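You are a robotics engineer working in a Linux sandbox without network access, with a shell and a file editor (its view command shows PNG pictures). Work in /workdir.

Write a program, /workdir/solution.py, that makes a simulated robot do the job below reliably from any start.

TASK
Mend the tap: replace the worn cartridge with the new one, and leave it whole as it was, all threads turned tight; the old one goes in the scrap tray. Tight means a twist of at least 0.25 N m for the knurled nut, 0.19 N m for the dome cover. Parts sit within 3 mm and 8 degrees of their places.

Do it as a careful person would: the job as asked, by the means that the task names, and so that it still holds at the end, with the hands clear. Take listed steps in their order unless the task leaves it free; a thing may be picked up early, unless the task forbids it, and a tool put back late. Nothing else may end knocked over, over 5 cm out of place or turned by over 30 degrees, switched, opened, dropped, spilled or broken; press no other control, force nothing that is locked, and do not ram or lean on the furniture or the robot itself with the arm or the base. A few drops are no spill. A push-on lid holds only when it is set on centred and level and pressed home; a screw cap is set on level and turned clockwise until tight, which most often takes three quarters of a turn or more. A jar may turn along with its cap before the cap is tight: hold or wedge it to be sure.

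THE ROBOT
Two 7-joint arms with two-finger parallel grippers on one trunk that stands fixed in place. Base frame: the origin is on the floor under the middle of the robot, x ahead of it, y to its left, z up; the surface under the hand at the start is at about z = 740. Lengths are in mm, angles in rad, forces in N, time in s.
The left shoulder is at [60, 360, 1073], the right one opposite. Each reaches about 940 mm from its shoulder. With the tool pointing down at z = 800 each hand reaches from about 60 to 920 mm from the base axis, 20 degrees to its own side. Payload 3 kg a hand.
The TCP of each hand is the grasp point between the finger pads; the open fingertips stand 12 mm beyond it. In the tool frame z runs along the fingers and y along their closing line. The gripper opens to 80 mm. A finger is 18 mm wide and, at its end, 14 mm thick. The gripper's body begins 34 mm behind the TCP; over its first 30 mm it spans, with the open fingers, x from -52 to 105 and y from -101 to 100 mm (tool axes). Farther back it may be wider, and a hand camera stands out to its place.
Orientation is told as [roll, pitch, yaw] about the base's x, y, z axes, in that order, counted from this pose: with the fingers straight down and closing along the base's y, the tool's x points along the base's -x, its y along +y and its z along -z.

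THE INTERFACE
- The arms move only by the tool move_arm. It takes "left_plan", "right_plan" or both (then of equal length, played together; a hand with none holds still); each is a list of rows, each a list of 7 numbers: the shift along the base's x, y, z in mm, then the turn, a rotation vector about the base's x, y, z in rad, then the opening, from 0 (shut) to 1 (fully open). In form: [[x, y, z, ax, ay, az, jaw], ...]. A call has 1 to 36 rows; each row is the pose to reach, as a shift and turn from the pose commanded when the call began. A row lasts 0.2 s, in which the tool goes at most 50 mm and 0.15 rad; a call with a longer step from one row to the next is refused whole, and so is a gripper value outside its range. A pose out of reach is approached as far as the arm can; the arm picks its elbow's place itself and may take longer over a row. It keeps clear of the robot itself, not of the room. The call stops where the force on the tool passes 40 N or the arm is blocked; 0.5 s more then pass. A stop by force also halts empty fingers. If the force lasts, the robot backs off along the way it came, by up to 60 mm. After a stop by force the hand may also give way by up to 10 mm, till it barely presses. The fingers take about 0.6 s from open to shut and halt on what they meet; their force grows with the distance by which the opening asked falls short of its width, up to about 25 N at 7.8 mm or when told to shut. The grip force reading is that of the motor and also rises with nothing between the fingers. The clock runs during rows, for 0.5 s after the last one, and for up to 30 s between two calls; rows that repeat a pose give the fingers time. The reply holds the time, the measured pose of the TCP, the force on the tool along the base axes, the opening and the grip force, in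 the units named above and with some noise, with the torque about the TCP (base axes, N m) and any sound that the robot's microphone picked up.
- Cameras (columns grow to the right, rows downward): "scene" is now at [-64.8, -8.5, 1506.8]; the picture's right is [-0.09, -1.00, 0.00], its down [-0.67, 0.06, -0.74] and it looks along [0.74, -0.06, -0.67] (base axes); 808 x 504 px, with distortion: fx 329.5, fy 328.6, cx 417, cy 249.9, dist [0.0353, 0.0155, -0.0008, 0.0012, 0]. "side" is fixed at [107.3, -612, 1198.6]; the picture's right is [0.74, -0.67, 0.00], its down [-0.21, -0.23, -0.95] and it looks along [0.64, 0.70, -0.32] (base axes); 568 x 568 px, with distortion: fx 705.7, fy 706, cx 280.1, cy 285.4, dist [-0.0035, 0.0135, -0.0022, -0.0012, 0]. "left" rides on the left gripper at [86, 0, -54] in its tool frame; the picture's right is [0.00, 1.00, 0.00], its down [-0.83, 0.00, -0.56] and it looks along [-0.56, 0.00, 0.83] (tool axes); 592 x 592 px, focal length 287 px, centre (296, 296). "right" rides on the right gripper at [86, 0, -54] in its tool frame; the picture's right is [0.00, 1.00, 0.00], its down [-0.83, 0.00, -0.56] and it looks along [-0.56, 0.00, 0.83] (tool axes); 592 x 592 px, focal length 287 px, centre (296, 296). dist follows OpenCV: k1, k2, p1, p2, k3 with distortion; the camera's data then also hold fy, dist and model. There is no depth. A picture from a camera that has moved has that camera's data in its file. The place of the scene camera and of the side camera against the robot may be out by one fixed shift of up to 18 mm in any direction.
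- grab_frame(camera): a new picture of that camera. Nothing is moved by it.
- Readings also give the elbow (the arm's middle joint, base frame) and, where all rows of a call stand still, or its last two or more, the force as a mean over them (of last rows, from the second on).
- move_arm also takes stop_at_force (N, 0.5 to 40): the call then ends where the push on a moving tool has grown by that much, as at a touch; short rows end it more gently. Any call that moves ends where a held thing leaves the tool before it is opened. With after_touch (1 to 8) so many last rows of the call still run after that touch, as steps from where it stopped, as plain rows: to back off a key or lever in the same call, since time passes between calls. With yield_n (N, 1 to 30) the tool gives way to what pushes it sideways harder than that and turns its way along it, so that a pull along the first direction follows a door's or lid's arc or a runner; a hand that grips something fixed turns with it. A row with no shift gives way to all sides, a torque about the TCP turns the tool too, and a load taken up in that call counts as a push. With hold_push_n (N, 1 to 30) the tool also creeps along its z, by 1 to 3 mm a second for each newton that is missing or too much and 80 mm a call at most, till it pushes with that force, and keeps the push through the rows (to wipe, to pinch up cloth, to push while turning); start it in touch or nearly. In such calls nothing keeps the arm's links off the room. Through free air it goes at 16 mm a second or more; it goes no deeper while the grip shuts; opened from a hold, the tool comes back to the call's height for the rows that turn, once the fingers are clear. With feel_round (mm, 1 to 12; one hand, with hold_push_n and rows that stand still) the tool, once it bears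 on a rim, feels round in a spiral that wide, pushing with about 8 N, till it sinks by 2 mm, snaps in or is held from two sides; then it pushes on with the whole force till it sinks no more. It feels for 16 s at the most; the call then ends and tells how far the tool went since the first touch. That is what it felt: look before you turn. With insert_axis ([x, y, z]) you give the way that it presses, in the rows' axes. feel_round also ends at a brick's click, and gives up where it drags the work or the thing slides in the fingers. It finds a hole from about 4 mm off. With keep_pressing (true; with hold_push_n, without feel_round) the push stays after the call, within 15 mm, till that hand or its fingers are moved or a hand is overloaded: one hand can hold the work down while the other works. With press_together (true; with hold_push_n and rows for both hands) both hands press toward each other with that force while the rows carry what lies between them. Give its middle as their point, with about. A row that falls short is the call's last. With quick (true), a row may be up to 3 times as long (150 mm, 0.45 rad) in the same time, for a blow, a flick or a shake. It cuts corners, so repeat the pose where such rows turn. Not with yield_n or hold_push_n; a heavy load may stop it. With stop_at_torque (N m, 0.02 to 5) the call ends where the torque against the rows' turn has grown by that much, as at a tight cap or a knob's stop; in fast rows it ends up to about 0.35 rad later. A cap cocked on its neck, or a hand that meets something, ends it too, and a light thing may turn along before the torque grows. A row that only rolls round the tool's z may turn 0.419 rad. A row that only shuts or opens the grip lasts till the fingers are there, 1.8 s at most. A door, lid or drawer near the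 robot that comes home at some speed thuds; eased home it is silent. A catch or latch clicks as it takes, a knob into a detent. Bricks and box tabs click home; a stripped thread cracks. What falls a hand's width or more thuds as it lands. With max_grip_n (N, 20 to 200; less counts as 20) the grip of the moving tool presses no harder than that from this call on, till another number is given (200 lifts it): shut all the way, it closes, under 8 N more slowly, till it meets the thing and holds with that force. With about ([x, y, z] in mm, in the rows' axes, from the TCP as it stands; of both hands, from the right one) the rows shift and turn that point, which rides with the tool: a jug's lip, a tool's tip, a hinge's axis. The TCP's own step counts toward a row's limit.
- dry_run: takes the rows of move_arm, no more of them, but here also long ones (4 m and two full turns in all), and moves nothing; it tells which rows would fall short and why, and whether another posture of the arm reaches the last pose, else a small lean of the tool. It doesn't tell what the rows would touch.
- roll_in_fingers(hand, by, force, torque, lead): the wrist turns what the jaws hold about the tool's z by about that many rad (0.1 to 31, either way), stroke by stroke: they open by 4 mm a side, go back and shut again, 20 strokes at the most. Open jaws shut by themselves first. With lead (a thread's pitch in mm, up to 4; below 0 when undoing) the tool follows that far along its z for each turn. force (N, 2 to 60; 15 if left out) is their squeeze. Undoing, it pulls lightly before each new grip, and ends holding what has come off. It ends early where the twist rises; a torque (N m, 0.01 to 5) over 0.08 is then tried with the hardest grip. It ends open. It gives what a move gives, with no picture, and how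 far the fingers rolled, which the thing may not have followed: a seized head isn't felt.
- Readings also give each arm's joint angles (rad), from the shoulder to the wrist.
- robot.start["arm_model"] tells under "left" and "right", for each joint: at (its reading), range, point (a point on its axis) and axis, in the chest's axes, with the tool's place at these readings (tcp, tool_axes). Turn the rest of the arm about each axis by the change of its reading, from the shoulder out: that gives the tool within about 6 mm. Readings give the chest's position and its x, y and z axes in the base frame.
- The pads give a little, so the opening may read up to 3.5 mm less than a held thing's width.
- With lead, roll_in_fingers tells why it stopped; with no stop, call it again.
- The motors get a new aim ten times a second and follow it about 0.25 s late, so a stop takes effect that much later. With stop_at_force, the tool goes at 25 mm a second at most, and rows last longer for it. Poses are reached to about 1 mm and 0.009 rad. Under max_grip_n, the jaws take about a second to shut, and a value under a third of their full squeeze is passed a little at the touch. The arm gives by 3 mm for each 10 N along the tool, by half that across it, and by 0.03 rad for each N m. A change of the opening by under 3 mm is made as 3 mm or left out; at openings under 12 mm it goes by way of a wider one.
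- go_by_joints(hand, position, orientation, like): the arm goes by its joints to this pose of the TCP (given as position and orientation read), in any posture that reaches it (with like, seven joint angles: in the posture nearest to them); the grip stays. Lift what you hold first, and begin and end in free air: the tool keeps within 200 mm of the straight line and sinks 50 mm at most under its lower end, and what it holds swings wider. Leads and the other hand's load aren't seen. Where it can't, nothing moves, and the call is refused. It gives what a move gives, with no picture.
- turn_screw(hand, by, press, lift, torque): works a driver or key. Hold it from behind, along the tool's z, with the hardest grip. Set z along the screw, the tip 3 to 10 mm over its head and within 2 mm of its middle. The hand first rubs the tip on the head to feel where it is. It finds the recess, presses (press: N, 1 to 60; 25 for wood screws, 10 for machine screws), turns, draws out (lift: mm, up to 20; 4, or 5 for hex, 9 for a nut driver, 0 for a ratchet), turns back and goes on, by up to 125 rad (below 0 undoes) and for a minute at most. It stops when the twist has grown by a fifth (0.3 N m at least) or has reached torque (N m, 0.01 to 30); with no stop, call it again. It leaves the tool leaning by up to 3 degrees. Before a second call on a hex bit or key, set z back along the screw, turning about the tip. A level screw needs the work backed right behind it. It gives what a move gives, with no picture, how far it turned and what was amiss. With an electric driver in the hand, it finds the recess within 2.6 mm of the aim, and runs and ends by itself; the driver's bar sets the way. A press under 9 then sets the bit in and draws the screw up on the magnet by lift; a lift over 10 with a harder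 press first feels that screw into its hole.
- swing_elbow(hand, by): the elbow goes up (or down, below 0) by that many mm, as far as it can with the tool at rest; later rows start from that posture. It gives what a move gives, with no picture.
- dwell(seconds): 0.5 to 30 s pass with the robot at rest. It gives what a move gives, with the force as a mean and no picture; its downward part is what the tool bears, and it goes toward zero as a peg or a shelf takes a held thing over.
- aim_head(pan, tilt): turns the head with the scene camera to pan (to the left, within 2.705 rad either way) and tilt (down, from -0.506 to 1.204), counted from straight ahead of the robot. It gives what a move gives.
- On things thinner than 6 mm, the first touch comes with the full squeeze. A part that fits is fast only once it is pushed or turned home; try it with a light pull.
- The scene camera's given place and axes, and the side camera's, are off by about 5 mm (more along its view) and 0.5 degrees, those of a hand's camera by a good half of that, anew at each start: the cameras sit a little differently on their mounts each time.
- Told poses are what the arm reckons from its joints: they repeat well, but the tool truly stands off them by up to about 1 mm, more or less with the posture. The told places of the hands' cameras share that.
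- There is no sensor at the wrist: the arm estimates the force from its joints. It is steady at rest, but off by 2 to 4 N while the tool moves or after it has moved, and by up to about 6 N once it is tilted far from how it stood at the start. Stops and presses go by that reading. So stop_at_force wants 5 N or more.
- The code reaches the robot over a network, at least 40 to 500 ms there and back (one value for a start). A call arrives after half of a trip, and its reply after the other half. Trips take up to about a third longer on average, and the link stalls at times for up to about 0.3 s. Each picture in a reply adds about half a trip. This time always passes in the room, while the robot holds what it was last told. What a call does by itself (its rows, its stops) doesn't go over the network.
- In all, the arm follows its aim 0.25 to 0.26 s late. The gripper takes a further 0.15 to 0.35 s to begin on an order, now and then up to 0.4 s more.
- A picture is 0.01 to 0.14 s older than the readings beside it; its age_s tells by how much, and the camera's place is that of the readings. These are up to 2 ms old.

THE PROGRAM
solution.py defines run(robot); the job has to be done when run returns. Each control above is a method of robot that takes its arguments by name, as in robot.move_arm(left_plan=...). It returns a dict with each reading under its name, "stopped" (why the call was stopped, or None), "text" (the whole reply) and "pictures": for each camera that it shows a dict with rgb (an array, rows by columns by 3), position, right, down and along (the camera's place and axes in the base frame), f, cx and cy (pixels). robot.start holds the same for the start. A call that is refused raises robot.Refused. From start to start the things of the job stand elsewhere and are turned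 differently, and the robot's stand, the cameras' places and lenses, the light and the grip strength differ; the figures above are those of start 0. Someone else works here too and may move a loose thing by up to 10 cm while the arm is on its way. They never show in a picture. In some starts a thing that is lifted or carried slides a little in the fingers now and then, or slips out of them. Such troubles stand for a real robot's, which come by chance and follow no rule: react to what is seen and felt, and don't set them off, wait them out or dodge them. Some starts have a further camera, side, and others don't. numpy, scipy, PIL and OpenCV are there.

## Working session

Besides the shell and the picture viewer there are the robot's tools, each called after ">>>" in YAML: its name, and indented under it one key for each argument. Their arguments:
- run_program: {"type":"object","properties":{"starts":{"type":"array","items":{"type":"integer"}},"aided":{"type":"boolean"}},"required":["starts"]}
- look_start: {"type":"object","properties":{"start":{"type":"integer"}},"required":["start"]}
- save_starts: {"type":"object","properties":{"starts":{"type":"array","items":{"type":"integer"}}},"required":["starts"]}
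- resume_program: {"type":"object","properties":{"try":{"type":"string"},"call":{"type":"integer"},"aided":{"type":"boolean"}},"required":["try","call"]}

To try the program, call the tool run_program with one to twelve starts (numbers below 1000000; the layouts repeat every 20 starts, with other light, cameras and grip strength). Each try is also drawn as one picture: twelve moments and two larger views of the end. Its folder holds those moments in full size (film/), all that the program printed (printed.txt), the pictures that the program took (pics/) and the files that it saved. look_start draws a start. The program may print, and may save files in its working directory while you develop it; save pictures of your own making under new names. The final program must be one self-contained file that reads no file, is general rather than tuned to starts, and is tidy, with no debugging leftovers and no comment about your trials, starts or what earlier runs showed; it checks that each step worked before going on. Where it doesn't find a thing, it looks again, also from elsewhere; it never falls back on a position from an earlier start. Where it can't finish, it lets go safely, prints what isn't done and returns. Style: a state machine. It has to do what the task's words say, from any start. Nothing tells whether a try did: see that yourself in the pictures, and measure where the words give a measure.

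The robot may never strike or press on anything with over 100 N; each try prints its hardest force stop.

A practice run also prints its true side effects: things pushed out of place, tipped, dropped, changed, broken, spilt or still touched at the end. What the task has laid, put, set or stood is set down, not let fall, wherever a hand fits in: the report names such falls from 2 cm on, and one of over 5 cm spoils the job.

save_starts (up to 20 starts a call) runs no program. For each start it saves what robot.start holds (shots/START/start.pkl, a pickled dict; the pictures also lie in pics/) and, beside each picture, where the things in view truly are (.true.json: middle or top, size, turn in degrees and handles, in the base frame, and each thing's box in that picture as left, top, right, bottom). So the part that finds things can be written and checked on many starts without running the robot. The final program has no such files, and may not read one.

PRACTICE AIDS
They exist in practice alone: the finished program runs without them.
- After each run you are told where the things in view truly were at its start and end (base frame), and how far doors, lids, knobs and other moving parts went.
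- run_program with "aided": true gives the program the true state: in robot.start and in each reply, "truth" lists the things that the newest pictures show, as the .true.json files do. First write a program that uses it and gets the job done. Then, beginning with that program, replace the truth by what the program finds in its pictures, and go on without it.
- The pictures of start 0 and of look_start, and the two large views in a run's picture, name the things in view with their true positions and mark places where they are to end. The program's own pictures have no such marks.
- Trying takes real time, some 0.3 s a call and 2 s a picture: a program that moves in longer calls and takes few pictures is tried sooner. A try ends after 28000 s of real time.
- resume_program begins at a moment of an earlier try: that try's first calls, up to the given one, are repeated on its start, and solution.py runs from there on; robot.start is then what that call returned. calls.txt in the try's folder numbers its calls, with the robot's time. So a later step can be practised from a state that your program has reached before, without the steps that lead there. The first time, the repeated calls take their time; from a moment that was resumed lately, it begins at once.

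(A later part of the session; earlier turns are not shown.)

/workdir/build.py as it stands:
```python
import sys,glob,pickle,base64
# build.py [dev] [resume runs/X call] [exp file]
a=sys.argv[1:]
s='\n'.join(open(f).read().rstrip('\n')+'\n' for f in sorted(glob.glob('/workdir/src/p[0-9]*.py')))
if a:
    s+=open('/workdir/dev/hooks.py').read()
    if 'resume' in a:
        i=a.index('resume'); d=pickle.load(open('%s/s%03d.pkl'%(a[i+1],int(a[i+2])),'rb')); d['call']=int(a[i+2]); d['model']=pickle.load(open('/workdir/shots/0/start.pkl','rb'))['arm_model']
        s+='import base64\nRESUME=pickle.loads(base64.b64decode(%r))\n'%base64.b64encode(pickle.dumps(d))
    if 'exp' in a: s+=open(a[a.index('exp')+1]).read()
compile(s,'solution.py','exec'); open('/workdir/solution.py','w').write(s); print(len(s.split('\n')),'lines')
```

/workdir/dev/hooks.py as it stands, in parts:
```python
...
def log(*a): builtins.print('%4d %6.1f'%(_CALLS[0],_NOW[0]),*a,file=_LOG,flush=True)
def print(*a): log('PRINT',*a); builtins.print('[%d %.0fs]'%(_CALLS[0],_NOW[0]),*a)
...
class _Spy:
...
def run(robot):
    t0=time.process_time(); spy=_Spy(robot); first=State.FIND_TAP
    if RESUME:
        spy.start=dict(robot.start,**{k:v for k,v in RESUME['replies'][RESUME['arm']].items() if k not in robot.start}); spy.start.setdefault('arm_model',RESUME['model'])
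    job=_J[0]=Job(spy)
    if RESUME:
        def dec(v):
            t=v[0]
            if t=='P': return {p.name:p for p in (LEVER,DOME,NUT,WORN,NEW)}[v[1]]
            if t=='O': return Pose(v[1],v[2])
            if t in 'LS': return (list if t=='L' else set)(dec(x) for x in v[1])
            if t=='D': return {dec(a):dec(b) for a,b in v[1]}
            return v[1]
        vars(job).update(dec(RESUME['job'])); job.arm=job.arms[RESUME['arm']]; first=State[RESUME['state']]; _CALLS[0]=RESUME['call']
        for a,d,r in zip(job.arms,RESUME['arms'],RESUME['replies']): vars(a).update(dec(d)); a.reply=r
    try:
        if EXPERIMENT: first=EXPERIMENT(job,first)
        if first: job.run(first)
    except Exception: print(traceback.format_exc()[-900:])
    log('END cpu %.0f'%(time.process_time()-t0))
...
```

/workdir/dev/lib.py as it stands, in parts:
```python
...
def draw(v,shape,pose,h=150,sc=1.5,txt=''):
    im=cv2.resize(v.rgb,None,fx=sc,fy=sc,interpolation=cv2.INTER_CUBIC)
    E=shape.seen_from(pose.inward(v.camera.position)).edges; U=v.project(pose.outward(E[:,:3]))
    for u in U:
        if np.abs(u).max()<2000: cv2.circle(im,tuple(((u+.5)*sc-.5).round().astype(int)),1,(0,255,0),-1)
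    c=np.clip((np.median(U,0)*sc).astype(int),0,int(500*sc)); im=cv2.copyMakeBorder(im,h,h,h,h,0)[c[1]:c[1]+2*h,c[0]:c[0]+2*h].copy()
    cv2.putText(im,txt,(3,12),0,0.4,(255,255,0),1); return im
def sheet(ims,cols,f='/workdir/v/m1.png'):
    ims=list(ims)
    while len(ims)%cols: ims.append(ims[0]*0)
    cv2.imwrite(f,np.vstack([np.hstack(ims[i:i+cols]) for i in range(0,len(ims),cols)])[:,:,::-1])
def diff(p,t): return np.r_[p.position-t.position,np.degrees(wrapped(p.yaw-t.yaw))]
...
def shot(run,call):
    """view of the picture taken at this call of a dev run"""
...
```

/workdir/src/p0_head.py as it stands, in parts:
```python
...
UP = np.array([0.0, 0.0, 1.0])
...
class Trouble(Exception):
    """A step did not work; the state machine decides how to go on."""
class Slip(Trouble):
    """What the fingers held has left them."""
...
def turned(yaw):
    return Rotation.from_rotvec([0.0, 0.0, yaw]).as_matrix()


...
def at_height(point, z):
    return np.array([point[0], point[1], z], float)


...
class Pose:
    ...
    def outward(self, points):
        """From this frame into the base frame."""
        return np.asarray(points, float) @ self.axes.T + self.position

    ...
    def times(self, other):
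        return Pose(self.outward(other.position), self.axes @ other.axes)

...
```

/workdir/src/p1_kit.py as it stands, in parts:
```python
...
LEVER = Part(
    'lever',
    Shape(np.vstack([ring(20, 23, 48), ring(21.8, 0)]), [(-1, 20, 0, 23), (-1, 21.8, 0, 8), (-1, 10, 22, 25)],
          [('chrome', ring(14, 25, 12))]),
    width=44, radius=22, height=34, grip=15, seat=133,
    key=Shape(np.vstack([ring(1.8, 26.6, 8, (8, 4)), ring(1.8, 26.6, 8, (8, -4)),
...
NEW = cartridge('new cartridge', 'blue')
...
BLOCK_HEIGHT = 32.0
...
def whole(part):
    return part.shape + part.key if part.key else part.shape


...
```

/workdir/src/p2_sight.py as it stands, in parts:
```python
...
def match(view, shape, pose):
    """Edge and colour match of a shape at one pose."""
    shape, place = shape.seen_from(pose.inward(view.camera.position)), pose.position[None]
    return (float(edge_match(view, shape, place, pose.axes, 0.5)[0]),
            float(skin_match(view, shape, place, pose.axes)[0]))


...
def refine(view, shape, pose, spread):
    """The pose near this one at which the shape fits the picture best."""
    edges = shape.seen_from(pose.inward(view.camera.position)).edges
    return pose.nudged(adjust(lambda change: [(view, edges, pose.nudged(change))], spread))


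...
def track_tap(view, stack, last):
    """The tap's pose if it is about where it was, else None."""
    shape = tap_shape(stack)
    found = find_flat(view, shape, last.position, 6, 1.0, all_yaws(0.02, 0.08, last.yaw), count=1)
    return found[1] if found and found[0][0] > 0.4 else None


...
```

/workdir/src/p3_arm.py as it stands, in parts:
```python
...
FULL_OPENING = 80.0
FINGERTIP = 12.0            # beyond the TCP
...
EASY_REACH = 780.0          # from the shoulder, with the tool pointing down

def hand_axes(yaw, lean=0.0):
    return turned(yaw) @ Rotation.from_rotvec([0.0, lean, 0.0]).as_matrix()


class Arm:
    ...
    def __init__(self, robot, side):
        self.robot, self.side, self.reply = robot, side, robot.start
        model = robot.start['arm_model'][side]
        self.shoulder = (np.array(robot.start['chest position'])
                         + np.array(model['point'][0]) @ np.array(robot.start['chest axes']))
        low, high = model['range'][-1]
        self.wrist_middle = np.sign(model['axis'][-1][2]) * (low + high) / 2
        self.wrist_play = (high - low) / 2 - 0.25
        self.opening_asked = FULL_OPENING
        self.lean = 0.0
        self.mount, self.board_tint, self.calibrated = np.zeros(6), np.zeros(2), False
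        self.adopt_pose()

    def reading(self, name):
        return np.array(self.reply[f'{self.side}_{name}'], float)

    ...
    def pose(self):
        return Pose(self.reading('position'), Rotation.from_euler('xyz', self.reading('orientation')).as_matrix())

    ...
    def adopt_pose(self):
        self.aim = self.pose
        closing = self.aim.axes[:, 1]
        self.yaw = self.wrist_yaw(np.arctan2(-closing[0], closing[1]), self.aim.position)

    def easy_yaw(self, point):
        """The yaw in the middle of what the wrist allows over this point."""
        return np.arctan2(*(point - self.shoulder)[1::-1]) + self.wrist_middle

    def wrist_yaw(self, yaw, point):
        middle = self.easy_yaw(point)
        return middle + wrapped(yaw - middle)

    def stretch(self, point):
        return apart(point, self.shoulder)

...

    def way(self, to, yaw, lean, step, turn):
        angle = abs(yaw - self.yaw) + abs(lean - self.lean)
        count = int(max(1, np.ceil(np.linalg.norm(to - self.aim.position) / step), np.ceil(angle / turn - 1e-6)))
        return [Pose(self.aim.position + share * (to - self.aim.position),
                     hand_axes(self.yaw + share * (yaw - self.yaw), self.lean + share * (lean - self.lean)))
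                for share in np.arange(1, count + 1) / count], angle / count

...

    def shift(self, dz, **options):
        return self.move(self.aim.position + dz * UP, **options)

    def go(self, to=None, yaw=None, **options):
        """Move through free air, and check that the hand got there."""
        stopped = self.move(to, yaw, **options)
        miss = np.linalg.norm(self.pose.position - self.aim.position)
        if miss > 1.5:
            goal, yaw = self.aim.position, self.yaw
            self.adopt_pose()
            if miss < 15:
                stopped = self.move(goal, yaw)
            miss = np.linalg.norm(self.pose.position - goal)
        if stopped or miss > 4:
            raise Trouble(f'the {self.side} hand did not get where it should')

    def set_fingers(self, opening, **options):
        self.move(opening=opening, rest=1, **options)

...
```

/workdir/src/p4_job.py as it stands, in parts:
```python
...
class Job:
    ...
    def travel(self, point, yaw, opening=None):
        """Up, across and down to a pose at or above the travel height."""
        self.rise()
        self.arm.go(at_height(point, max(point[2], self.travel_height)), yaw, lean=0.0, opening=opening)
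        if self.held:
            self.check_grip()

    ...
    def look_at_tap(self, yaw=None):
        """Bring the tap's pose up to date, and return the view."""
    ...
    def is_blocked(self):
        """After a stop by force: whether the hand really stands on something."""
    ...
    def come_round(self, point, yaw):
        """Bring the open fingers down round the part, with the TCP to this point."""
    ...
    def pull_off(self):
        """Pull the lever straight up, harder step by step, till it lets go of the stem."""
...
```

View /workdir/v/m1.png

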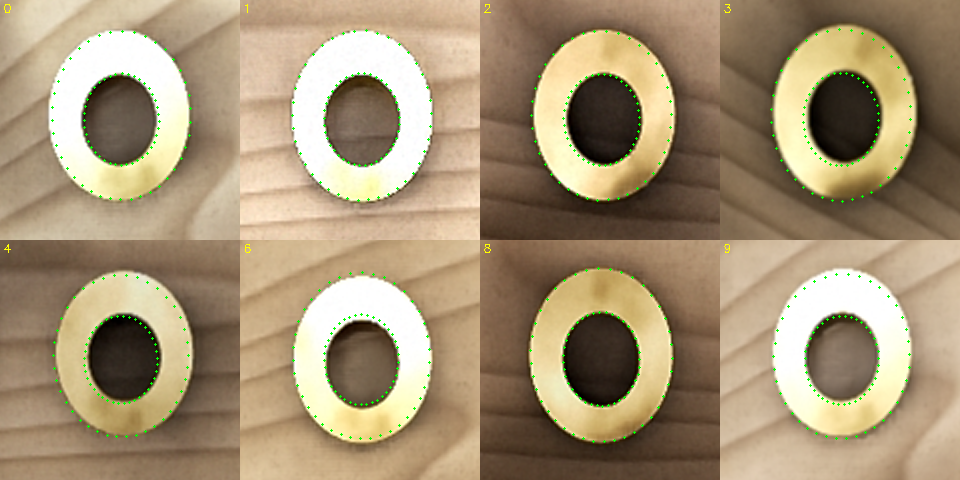

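```bash
cd /workdir && cat > /tmp/t.py <<'EOF'
exec(open('/workdir/dev/lib.py').read())
ims=[]
for s in (0,1,2,3,4,5,6,8,9):
    run='017_start%d'%s
    L=open('/workdir/runs/%s/log.txt'%run).read().split('\n')
    for i in [k for k,l in enumerate(L) if 'STATE FASTEN' in l][:4]:
        c=[int(l.split()[0]) for l in L[i:] if 'picture' in l][0]
        v=shot(run,c); part=v.part; tap=track_tap(v,v.stack,v.tap)
        wanted=tap.times(Pose(part.seat*UP,np.eye(3)))
        seen=refine(v,whole(part),wanted,[0.3,0.3,3,0,0,0.1*bool(part.key)])
        tr=[(t['centre'],t['yaw'],t['foot_top_z']) for t in v.truth if t['name'].endswith(part.name)]
        print(s,c,part.name[:5],np.round(match(v,whole(part),seen),2),diff(seen,wanted),tr,[t['yaw'] for t in v.truth if t['name']=='old mixer tap'])
        if part is NEW and len(ims)<8 and s in (0,5,9,1): ims.append(draw(v,whole(part),seen,150,1.5,'%d %d'%(s,c)))
sheet(ims,4)
EOF
python /tmp/t.py
```

```text
0 263 new c [0.85 0.97] [-0.08 -0.09  2.   -0.25] [([689.0, 94.0, 866.0], -90.0, [830.0, 902.0])] [-90.0]
0 315 new c [0.86 1.  ] [-0.32 -0.03  1.19 -0.78] [([689.0, 94.0, 866.0], -91.0, [830.0, 902.0])] [-90.0]
1 254 new c [0.87 1.  ] [-0.34  0.31  0.79 -0.34] [([690.0, 44.0, 866.0], -90.0, [830.0, 902.0])] [-90.0]
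2 242 new c [0.87 0.97] [ 0.27 -0.06  0.44 -1.31] [([640.0, 144.0, 866.0], -92.0, [830.0, 902.0])] [-90.0]
2 325 knurl [0.84 0.83] [-0.1   0.08 -0.28  0.  ] [([641.0, 144.0, 865.0], -79.0, [858.0, 872.0])] [-90.0]
2 387 dome  [0.95 0.83] [ 0.    0.03 -0.03  0.  ] [([642.0, 144.0, 869.0], 16.0, [856.0, 881.0])] [-90.0]
2 423 lever [0.81 1.  ] [-0.03 -0.   -0.26 -1.68] [([603.0, 145.0, 902.0], -92.0, [885.0, 919.0])] [-90.0]
3 237 new c [0.89 1.  ] [0.64 0.25 2.41 0.91] [([640.0, 94.0, 866.0], -90.0, [830.0, 902.0])] [-90.0]
3 314 knurl [0.86 0.83] [ 0.02  0.06 -0.48  0.  ] [([642.0, 94.0, 865.0], -76.0, [858.0, 872.0])] [-90.0]
3 379 dome  [0.94 0.75] [ 0.02  0.   -0.15  0.  ] [([642.0, 94.0, 869.0], 17.0, [856.0, 881.0])] [-91.0]
3 417 lever [0.82 0.92] [-0.02  0.03 -0.27  0.6 ] [([603.0, 93.0, 902.0], -90.0, [885.0, 919.0])] [-91.0]
4 264 new c [0.81 0.94] [-0.27  0.1   0.87 -0.23] [([588.0, 96.0, 866.0], -90.0, [830.0, 902.0])] [-90.0]
4 336 knurl [0.84 0.92] [ 0.06 -0.11 -0.22  0.  ] [([589.0, 97.0, 865.0], -97.0, [858.0, 872.0])] [-89.0]
4 399 dome  [0.92 0.58] [ 0.02 -0.05  0.39  0.  ] [([589.0, 98.0, 869.0], 15.0, [856.0, 881.0])] [-89.0]
4 442 lever [0.75 0.33] [0.03 0.01 0.28 0.22] [([550.0, 96.0, 902.0], -88.0, [885.0, 919.0])] [-89.0]
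5 296 new c [0.78 1.  ] [-0.16 -0.14  4.02  3.65] [([688.0, 95.0, 866.0], -87.0, [830.0, 902.0])] [-90.0]
5 349 new c [0.81 1.  ] [-0.77  0.22  4.13 -1.14] [([688.0, 95.0, 866.0], -91.0, [830.0, 902.0])] [-90.0]
5 404 new c [0.83 1.  ] [-0.74  0.41  3.23  0.31] [([688.0, 95.0, 866.0], -90.0, [830.0, 902.0])] [-90.0]
5 456 new c [0.85 1.  ] [-0.35 -0.04  2.61 -1.45] [([688.0, 95.0, 866.0], -92.0, [830.0, 902.0])] [-90.0]
6 239 new c [0.87 1.  ] [-0.51  0.12  0.36  0.29] [([589.0, 245.0, 866.0], -90.0, [830.0, 902.0])] [-90.0]
8 238 new c [0.9 1. ] [ 0.02  0.08  0.11 -0.76] [([590.0, 145.0, 866.0], -90.0, [830.0, 902.0])] [-90.0]
8 438 knurl [0.86 0.67] [-0.01  0.03  0.32  0.  ] [([592.0, 145.0, 865.0], -79.0, [858.0, 872.0])] [-90.0]
8 509 dome  [0.93 0.75] [ 0.02 -0.02  0.12  0.  ] [([592.0, 144.0, 869.0], 22.0, [856.0, 881.0])] [-90.0]
8 546 lever [0.85 1.  ] [ 0.04 -0.01 -0.34 -0.18] [([553.0, 145.0, 902.0], -91.0, [885.0, 919.0])] [-90.0]
9 258 new c [0.86 1.  ] [ 0.24  0.58  2.3  -0.42] [([689.0, 95.0, 866.0], -91.0, [830.0, 902.0])] [-90.0]
9 309 new c [0.82 0.44] [-0.27  0.43  2.18  0.49] [([688.0, 95.0, 866.0], -90.0, [830.0, 902.0])] [-90.0]
```

View /workdir/v/m1.png

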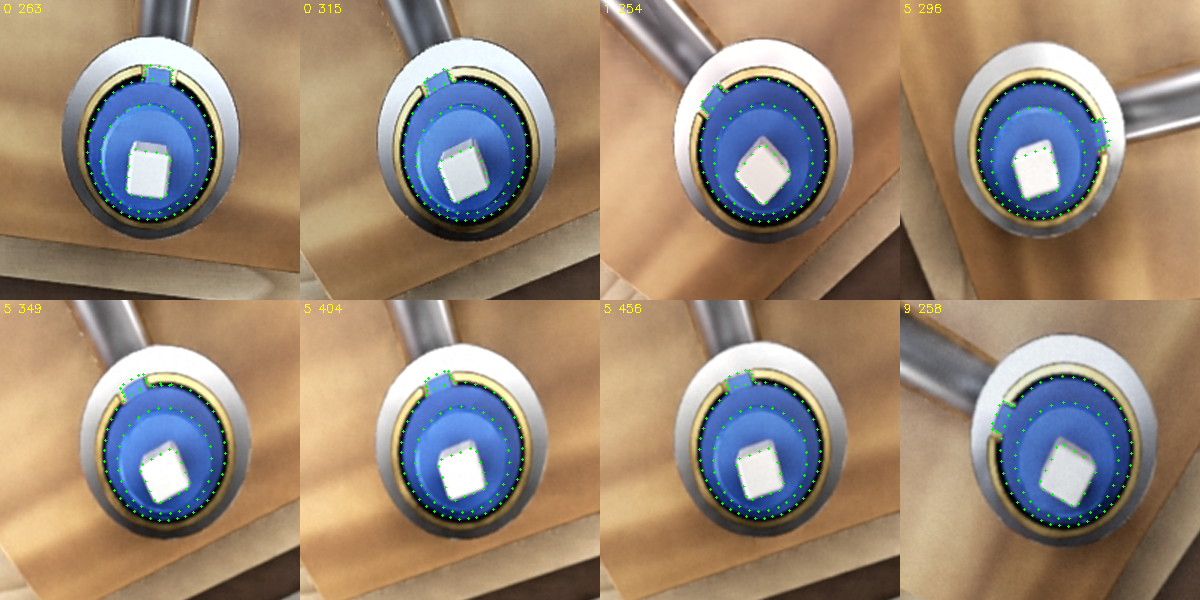

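```bash
cd /workdir && L() { awk -v a=$2 -v b=$3 '$1>=a && $1<=b' runs/017_start$1/log.txt | cut -c1-${4:-235}; echo ----; }; L 5 212 226; L 5 466 480; L 5 640 648; L 15 120 126; L 19 178 184; grep -n -B4 -A3 "passed\|40 N\|force on the tool pass" runs/017_start2/log.txt | cut -c1-260 | head -20
```

```text
 212  303.1    picture right
 212  303.1 HELD worn cartridge False [0. 0. 0.] tilt 0.0 | [689.2  95.8 874.6] yaw -180.0 tilt 0.1 ERR [-0.3  0.8 20.6] 1.0 truetilt 1
 212  303.1 STATE PUT_DOWN worn cartridge right
 214  304.8    move r 2 [ 0.  0. 43.] 0.00  -> [689.2, 95.2, 969.8] [0.002, -0.001, 0.628] F [-0.2, 0.1, -1.8] Mz 0.04 op 11.6 26.7 
 215  307.4    move r 10 [  -4.3 -317.9   30. ] 0.00  -> [684.2, -222.1, 1000.0] [0.002, -0.003, 0.628] F [0.5, 0.1, -0.9] Mz 0.07 op 11.6 26.9 
 216  307.4    picture right
 216  307.4 TRAY [ 669.6 -235.1  752.7] yaw 89.2 tilt 0.0 ERR [-0.4 -0.1  0.7] -90.8 truetilt 0
 218  310.5    move r 10 [-34.5 -16.6 -30. ] 1.17  -> [650.2, -239.3, 969.4] [-0.002, 0.002, 1.796] F [-1.3, 0.4, -1.7] Mz 0.37 op 11.6 26.9 
 219  312.1    move r 5 [   0.    0. -121.] 0.00  -> [649.8, -238.9, 849.0] [0.0, 0.002, 1.803] F [-1.3, -0.9, -1.5] Mz 0.27 op 11.5 27.6 
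 220  312.1    picture right
 220  312.1 HELD worn cartridge False [0. 0. 0.] tilt 0.0 | [ 649.8 -239.   797. ] yaw -112.6 tilt 0.1 ERR [-0.7  0.6 21. ] -2.6 truetilt 0
 221  313.9    move r 3 [  0.   0. -33.] 0.00  -> [652.8, -240.3, 826.9] [-0.009, 0.003, 1.799] F [-4.1, -3.4, 20.6] Mz 0.18 op 10.9 27.0 
 222  314.7    move r 1 [ -2.8   1.2 -11.2] 0.00  -> [652.1, -238.2, 820.0] [-0.001, 0.002, 1.798] F [-1.4, -2.4, 27.9] Mz 0.23 op 9.0 26.8 
 222  314.7 PRINT PUT_DOWN: the right hand did not get where it should
 222  314.7 STATE RECOVER worn cartridge right
 223  316.4    move r 6 [  0.    0.  149.7] 0.00  -> [647.3, -237.7, 954.2] [0.009, -0.002, 1.799] F [0.0, 0.4, -2.0] Mz 0.1 op 9.0 26.8 
 223  316.4 PRINT RECOVER: the right hand did not get where it should
 223  316.4 STATE RECOVER worn cartridge right
 224  317.2    move r 1 [ 0.   0.  15.5] 0.00  -> [647.4, -237.6, 969.5] [0.007, -0.002, 1.799] F [0.1, -0.8, -3.0] Mz -0.03 op 9.0 26.8 
 226  319.1    move r 6 [-43.  172.6  20. ] 0.00  -> [604.9, -65.3, 989.5] [0.0, -0.002, 1.805] F [0.2, 0.1, -1.1] Mz 0.21 op 9.0 27.4 
----
 466  614.9    move l 2 [0. 0. 0.] 0.00  -> [689.9, 94.7, 883.0] [0.003, -0.004, -0.396] F [0.0, 0.2, 0.6] Mz -0.13 op 23.9 27.2 
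 467  617.2    move l 9 [ 0.  0. 44.] 0.00 {'stop_at_force': 12} -> [690.3, 94.9, 926.9] [0.003, -0.004, -0.396] F [0.9, 0.4, -0.5] Mz -0.11 op 23.9 26.6 
 468  617.2    picture left
 468  617.2 HELD new cartridge True [ 1.  -0.4 -1. ] tilt 1.6 | [689.9  94.  873.9] yaw 178.8 tilt 1.3 ERR [ 0.4  0.  -0.1] 0.8 truetilt 0
 468  617.2 STATE PUT_DOWN new cartridge left
 470  618.8    move l 2 [ 0.  0. 44.] 0.00  -> [689.5, 94.9, 970.5] [0.005, -0.002, -0.396] F [1.4, -0.2, -0.9] Mz -0.21 op 23.9 27.0 
 471  621.7    move l 10 [-158.9  280.9    0. ] -0.00  -> [531.0, 375.6, 971.1] [0.002, -0.002, -0.398] F [-0.2, 0.0, 0.2] Mz -0.11 op 0.0 17.9 ['heard: thud', 'stopped in row 10 (left hand): the held thing left the tool; the commanded
 471  621.7 PRINT PUT_DOWN: a part has slipped out of the left hand
 471  621.7 STATE RECOVER new cartridge left
 471  621.7 STATE CHOOSE new cartridge left
 471  621.7 STATE PICK_UP new cartridge left
 473  623.0    move l 3 [ 78.7 -34.3 -18.4] 0.00  -> [609.5, 340.9, 953.3] [0.003, 0.002, -0.398] F [1.0, -0.4, 0.7] Mz -0.12 op 0.0 17.8 
 474  623.0    picture left
 474  623.0 LOCATE new cartridge [522.5 382.1 752.8] yaw 149.7 tilt 0.0 ERR [-0.8 -0.2  0.8] 0.7 truetilt 0
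 476  624.7    move l 3 [-87.3  40.7   0. ] -0.00  -> [522.0, 381.8, 953.0] [0.004, -0.005, -0.4] F [0.5, -0.9, 0.3] Mz 0.0 op 44.9 0.0 
 477  626.0    move l 4 [   0.     0.  -107.9] 0.00  -> [522.1, 381.2, 844.9] [0.004, -0.002, -0.4] F [0.6, -0.8, 1.6] Mz -0.06 op 44.9 0.0 
 478  626.0    picture left
 479  627.0    move l 1 [ 0.4 -0.1  0. ] 0.00  -> [521.9, 382.4, 845.0] [0.002, -0.002, -0.4] F [0.8, -0.8, -0.3] Mz -0.05 op 44.9 0.0 
 480  629.6    move l 10 [  0.   0. -40.] 0.00 {'stop_at_force': 10} -> [522.4, 381.1, 805.1] [0.002, -0.002, -0.4] F [0.1, -1.3, 0.0] Mz -0.06 op 44.9 0.0 
----
 640  878.4    move l 1 [  0.   0. -32.] 0.00  -> [688.6, 94.0, 920.8] [0.002, 0.0, -0.403] F [0.8, 1.0, 0.3] Mz -0.02 op 40.9 0.1 
 641  881.0    move l 10 [  0.   0. -38.] 0.00 {'stop_at_force': 10} -> [689.0, 94.1, 883.0] [0.002, 0.0, -0.403] F [0.8, 0.7, 0.4] Mz 0.06 op 40.9 0.0 
 642  882.8    move l 2 [0. 0. 0.] 0.00  -> [689.3, 94.8, 883.0] [0.002, 0.0, -0.403] F [1.1, 1.7, 0.6] Mz 0.04 op 23.9 27.0 
 643  885.0    move l 9 [ 0.  0. 44.] 0.00 {'stop_at_force': 12} -> [688.9, 94.5, 926.8] [0.002, 0.0, -0.403] F [-0.5, 0.9, 0.0] Mz -0.15 op 0.0 16.1 ['stopped in row 9 (left hand): the held thing left the tool; the commanded pose is n
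 643  885.0 PRINT TAKE_OFF: a part has slipped out of the left hand
 643  885.0 STATE RECOVER new cartridge left
 644  886.1    move l 2 [ 0.   0.  25.9] -0.00  -> [688.5, 94.4, 952.9] [0.002, 0.0, -0.403] F [0.3, -0.3, -0.1] Mz -0.1 op 0.0 17.0 
 644  886.1 STATE CHOOSE new cartridge left
 644  886.1 STATE PICK_UP new cartridge left
 646  887.4    move l 3 [ 79.2 -33.6   0. ] 0.00  -> [768.0, 62.2, 952.8] [0.0, 0.002, -0.403] F [0.0, -0.1, -0.7] Mz -0.18 op 0.0 17.0 
 647  887.4    picture left
 647  887.4 LOCATE new cartridge [697.5  91.1 752.7] yaw -119.4 tilt 0.0 ERR [  7.   -3.8 -77.3] 63.6 truetilt 0
 647  887.4 PRINT PICK_UP: there is no room for the hand at the new cartridge
 647  887.4 STATE RECOVER new cartridge left
 647  887.4 STATE CHOOSE new cartridge left
 647  887.4 STATE PICK_UP new cartridge left
----
 120  163.8    move l 2 [0. 0. 0.] 0.00 {'max_grip_n': 200} -> [640.2, 46.1, 874.9] [0.002, 0.004, -2.485] F [0.3, -0.4, 0.5] Mz -0.09 op 54.2 33.2 
 121  164.6    move l 1 [0. 0. 3.] 0.00  -> [640.2, 46.1, 874.9] [0.002, 0.002, -2.485] F [1.2, -1.5, -7.0] Mz -0.09 op 54.2 33.1 
 122  166.4    move l 6 [0.  0.  0.6] 2.40 {'stop_at_torque': 0.5} -> [641.1, 46.4, 878.9] [0.002, -0.005, -0.08] F [3.2, 0.1, -0.2] Mz -0.01 op 54.2 32.5 
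 123  167.6    move l 3 [0. 0. 6.] 0.00 {'stop_at_force': 8} -> [641.3, 47.0, 884.1] [0.001, -0.005, -0.082] F [4.1, 0.3, -1.4] Mz -0.02 op 54.2 32.5 
 124  169.8    move l 8 [ 0.   0.  39.6] 0.00 {'stop_at_force': 12} -> [640.6, 46.9, 924.1] [0.001, -0.003, -0.087] F [1.7, 0.2, -0.2] Mz -0.02 op 44.2 0.0 ['stopped in row 8 (left hand): the held thing left the tool; the commanded pos
 124  169.8 PRINT TAKE_OFF: a part has slipped out of the left hand
 124  169.8 STATE RECOVER dome cover left
 125  170.8    move l 2 [ 0.   0.  28.6] 0.00  -> [640.8, 46.8, 952.4] [0.001, -0.003, -0.087] F [1.5, 0.0, 0.6] Mz 0.11 op 0.0 24.3 
 125  170.8 STATE CHOOSE dome cover left
 125  170.8 STATE TAKE_OFF knurled nut left
----
 178  251.0    move l 2 [0. 0. 0.] 0.00 {'max_grip_n': 200} -> [688.6, 94.2, 876.2] [0.002, -0.002, -2.382] F [0.1, 1.4, -2.0] Mz 0.06 op 47.9 32.0 
 179  251.8    move l 1 [0. 0. 3.] 0.00  -> [688.6, 94.2, 876.2] [0.002, -0.002, -2.382] F [1.5, 0.0, -9.4] Mz 0.07 op 47.9 31.8 
 180  253.7    move l 6 [0.  0.  0.6] 2.40 {'stop_at_torque': 0.5} -> [689.6, 94.1, 881.9] [-0.002, -0.003, 0.019] F [1.1, 1.6, 0.0] Mz 0.02 op 47.9 31.9 
 181  254.9    move l 3 [0. 0. 6.] 0.00 {'stop_at_force': 8} -> [688.5, 93.4, 885.4] [-0.002, -0.001, 0.019] F [-1.6, 0.2, -1.8] Mz 0.0 op 47.9 31.4 
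 182  256.7    move l 8 [ 0.   0.  36.4] 0.00 {'stop_at_force': 12} -> [688.6, 94.3, 915.2] [-0.002, -0.003, 0.019] F [-0.1, 0.9, -2.4] Mz -0.02 op 8.6 0.0 ['stopped in row 7 (left hand): the held thing left the tool; the commanded pos
 182  256.7 PRINT TAKE_OFF: a part has slipped out of the left hand
 182  256.7 STATE RECOVER knurled nut left
 183  257.7    move l 2 [ 0.   0.  37.1] -0.00  -> [688.6, 93.9, 951.6] [-0.004, -0.001, 0.019] F [-2.1, 2.5, -3.3] Mz 0.0 op 0.0 25.4 
 183  257.7 STATE CHOOSE knurled nut left
 183  257.7 STATE TAKE_OFF worn cartridge left
 184  261.4    move l 15 [-288.6  391.4  140. ] -0.02  -> [400.0, 485.7, 1092.4] [-0.004, -0.007, -0.002] F [-0.5, 0.3, -0.8] Mz 0.06 op 0.0 25.0 
----
20-  19   26.1    picture left
21-  19   26.1 SPOT [480.7 324.7 755.2]
22-  21   31.4    move l 22 [ 19.6   3.9 -20. ] 2.55  -> [480.2, 325.5, 955.1] [-0.005, 0.002, -0.394] F [1.1, -0.1, -0.9] Mz 0.09 op 0.0 30.4 
23-  22   33.0    move l 5 [   0.    0. -174.] -0.00  -> [480.8, 324.4, 781.5] [-0.002, 0.002, -0.402] F [1.3, -0.2, 0.4] Mz -0.03 op 0.0 30.7 
24:  23   36.4    move l 18 [  0.   0. -26.] 0.00 {'stop_at_force': 6} -> [480.6, 325.0, 764.1] [0.0, 0.001, -0.4] F [1.7, 2.2, -0.2] Mz 0.05 op 2.2 0.1 ['stopped in row 14 (left hand): the force on the tool passed its limit at 40 N (the readings are from afte
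25-  24   37.3    move l 2 [ 0.   0.  -2.5] 0.00  -> [480.5, 324.7, 764.0] [0.0, 0.0, -0.4] F [-0.7, 1.9, 6.3] Mz 0.05 op 0.0 0.1 
26-  25   38.1    move l 1 [0.  0.  2.5] 0.00  -> [480.5, 324.7, 764.0] [-0.002, 0.001, -0.4] F [0.9, 1.4, 0.4] Mz 0.06 op 0.0 0.1 
27-  26   39.4    move l 1 [ 0.  0. 30.] 0.00  -> [480.7, 325.2, 794.3] [0.002, -0.002, -0.4] F [1.6, 0.4, -0.6] Mz 0.06 op 79.9 0.2 
```

```bash
cd /workdir
python - <<'EOF'
p='src/p3_arm.py'; s=open(p).read()
s=s.replace('''def hand_axes(yaw, lean=0.0):
    return turned(yaw) @ Rotation.from_rotvec([0.0, lean, 0.0]).as_matrix()
''','''def hand_axes(yaw, lean=0.0, spin=0.0):
    """The hand's z points to its wrist; a positive lean brings its camera up, spin is about its z."""
    return Rotation.from_euler('ZYZ', [yaw, lean, spin]).as_matrix()
''')
s=s.replace("        self.lean = 0.0\n","        self.lean = self.spin = 0.0\n")
s=s.replace("closing = self.aim.axes[:, 1]","closing = (self.aim.axes @ turned(-self.spin))[:, 1]")
a=s.index("    def way(self"); b=s.index("    def shift(self")
s=s[:a]+'''    def way(self, to, angles, step, turn):
        """The poses on the straight way to a point and to these angles of the hand, and each one's turn."""
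        first = np.array([self.yaw, self.lean, self.spin])
        astray = Rotation.from_matrix(hand_axes(*first).T @ self.aim.axes).as_rotvec()
        angle = abs(angles - first).sum() + np.linalg.norm(astray)
        count = int(max(1, np.ceil(np.linalg.norm(to - self.aim.position) / step), np.ceil(angle / turn - 0.05)))
        return [Pose(self.aim.position + share * (to - self.aim.position),
                     hand_axes(*(first + share * (angles - first)))
                     @ Rotation.from_rotvec((1 - share) * astray).as_matrix())
                for share in np.arange(1, count + 1) / count], angle / count

    def can_reach(self, point, yaw, via_height, lean=0.0):
        """Whether the hand can come down on this pose from that height."""
        if abs(yaw - self.easy_yaw(point)) > self.wrist_play or self.stretch(point) > EASY_REACH + 20:
            return False
        poses = self.way(at_height(point, via_height), np.array([yaw, lean, 0.0]), 400, 1.0)[0]
        rows = self.rows(poses + [Pose(point, hand_axes(yaw, lean))])
        return 'every row is in reach' in self.robot.dry_run(**{f'{self.side}_plan': rows})['text']

    def move(self, to=None, yaw=None, lean=None, spin=None, opening=None, step=35.0, turn=0.12, rest=0, **options):
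        """Go straight to a pose; what is left out stays.  Returns why the move was stopped, or None."""
        to = self.aim.position if to is None else np.array(to, float)
        angles = np.array([old if new is None else new
                           for old, new in ((self.yaw, yaw), (self.lean, lean), (self.spin, spin))])
        if opening is not None:
            self.opening_asked = float(np.clip(opening, 0, FULL_OPENING))
        poses, turn = self.way(to, angles, step, turn)
        poses += poses[-1:] * rest
        self.yaw, self.lean, self.spin = angles
        per_call = int(min(36, 3.0 / max(turn, 0.01)))
        for first in range(0, len(poses), per_call):
            batch = poses[first:first + per_call]
            self.reply = self.robot.move_arm(**{f'{self.side}_plan': self.rows(batch)}, **options)
            self.aim = batch[-1]
            if self.reply['stopped']:
                self.adopt_pose()
                if 'left the tool' in self.reply['stopped']:
                    raise Slip(f'a part has slipped out of the {self.side} hand')
                return self.reply['stopped']
        return None

'''+s[b:]
a=s.index("    def go(self"); b=s.index("    def set_fingers")
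s=s[:a]+'''    def go(self, to=None, yaw=None, **options):
        """Move through free air, and check that the hand got there."""
        to = self.aim.position if to is None else to
        yaw = self.yaw if yaw is None else yaw
        for allowed in (1.5, 4.0, 4.0):
            if self.move(to, yaw, **options):
                break
            if np.linalg.norm(self.pose.position - to) < allowed:
                return
            self.adopt_pose()
        raise Trouble(f'the {self.side} hand did not get where it should')

'''+s[b:]
open(p,'w').write(s)
s=open('dev/hooks.py').read()
s=s.replace("vars(a).update(dec(d)); a.reply=r","vars(a).update(dec(d)); a.reply=r")
open('dev/hooks.py','w').write(s)
EOF
cat > dev/x1.py <<'EOF'
def _exp(job,first):
    L,R=job.arms; job.arm=L; b=job.board
    P=np.array([560.,520,b])
    job.travel(at_height(P,b+200),-np.pi,0)
    for yaw,lean,spin,h in ((-np.pi,.8,0,40),(-np.pi,1.05,0,55),(-np.pi,1.3,0,70),(0,-.5,0,50),(0,-.8,0,80),(0,-1.1,0,110),(0,-.6,-np.pi/2,60)):
        try:
            L.go(at_height(P,b+200),yaw,lean=0,spin=0); L.go(lean=lean,spin=spin); L.go(at_height(P,b+h))
            for _ in range(3):
                if L.move(at_height(P,b+5),step=1.2,stop_at_force=6) and job.is_blocked(): break
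            print('lean',lean,'spin',spin,'h',round(L.pose.position[2]-b,1),L.reading('moment'),L.reading('force'))
            job.robot.grab_frame(camera='scene')
            L.go(at_height(P,b+200))
        except Trouble as e: print(e)
    L.go(at_height(P,b+200),0,lean=0,spin=0)
    # hold down
    yaw=L.wrist_yaw(job.tap.yaw+.7,job.tap.position); job.part=LEVER
    job.look_at_tap(yaw)
    corner=job.tap.outward([70,85,BLOCK_HEIGHT+FINGERTIP])
    job.come_round(job.tap.position+(LEVER.seat+LEVER.grip)*UP,yaw); L.go(lean=-.35)
    job.arm=R; ry=R.wrist_yaw(job.tap.yaw-np.pi/2,corner)
    print(corner,ry,job.robot.dry_run(right_plan=R.rows(R.way(corner+np.array([0,-150,100]),np.array([ry,0,0]),400,1)[0]+[Pose(corner+np.array([0,0,60]),hand_axes(ry)),Pose(corner,hand_axes(ry))]))['text'][:300])
    R.go(corner+np.array([0,-150,100]),ry,opening=0); R.go(corner+np.array([0,-150,30])); R.go(corner+np.array([0,0,30])); R.go(corner+4*UP)
    R.move(corner-8*UP,step=1.2)
    job.robot.grab_frame(camera='scene'); job.robot.grab_frame(camera='right')
    job.arm=L; job.pull_off(); job.robot.grab_frame(camera='scene')
    R.move(corner+30*UP)
EXPERIMENT=_exp
EOF
python build.py dev resume runs/017_start10 36 exp dev/x1.py
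```

```text
1553 lines
```

>>> resume_program:
  try: "017_start10"
  call: 36
  aided: true

```text
start 10: the program ran to its end; ended at 239 s after 85 calls; force stops 0; side effects: mt lever is still touched; picture: runs/018_start10/film.png
truly, at the start (base frame, mm): new cartridge middle [528.0, 85.0, 788.0], turned -132.0 degrees; dome cover middle [640.0, 245.0, 869.0], turned -90.0 degrees; mixer lever middle [601.0, 245.0, 902.0], turned -90.0 degrees; scrap top [620.0, -85.0, 756.0], turned -90.0 degrees; scrap tray middle [620.0, -85.0, 766.0], turned -90.0 degrees; old mixer tap middle [576.0, 245.0, 810.0], turned -90.0 degrees; tap kit board middle [570.0, 245.0, 746.0], turned -90.0 degrees
truly, at the end (base frame, mm): new cartridge middle [528.0, 85.0, 788.0], turned -132.0 degrees; dome cover middle [640.0, 246.0, 869.0], turned -89.0 degrees; mixer lever middle [601.0, 245.0, 914.0], turned -89.0 degrees; scrap top [620.0, -85.0, 756.0], turned -90.0 degrees; old mixer tap middle [575.0, 245.0, 810.0], turned -89.0 degrees; tap kit board middle [570.0, 245.0, 746.0], turned -90.0 degrees; scrap tray middle [620.0, -85.0, 766.0], turned -90.0 degrees; tap leaflet middle [904.0, 304.0, 873.0], turned -86.0 degrees; grey work shorts middle [849.0, -29.0, 773.0], its own corners (two of the hem, then the upper outer ends) [[803.0, -19.0, 741.0], [812.0, -148.0, 741.0], [916.0, -147.0, 746.0], [942.0, 1.0, 742.0]], the middle of its top edge [869.0, -105.0, 741.0], 18% lying open
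[43 77s] lean 0.8 spin 0 h 14.6 [-0.2  0.1 -0.1] [ 0.2 -1.   2.9]
[52 94s] lean 1.05 spin 0 h 34.6 [-0.2 -0.1  0.3] [-0.2 -1.  -0.9]
[60 108s] the left hand did not get where it should
[67 130s] lean -0.5 spin 0 h 15.0 [ 0.  -0.1 -0. ] [ 0.6 -0.8 -0.3]
[76 151s] lean -0.8 spin 0 h 34.1 [-0.4  0.2 -0. ] [-0.8  1.6  2.8]
[86 174s] lean -1.1 spin 0 h 65.4 [-0.5  0.  -0. ] [-0.6  0.3  0.7]
[95 196s] lean -0.6 spin -1.5707963267948966 h 23.6 [-0.1  0.3  0.1] [ 0.1 -0.6  4.1]
[106 216s] [570.5 159.8 796.1] 1.5727424605001479 every row is in reach
```

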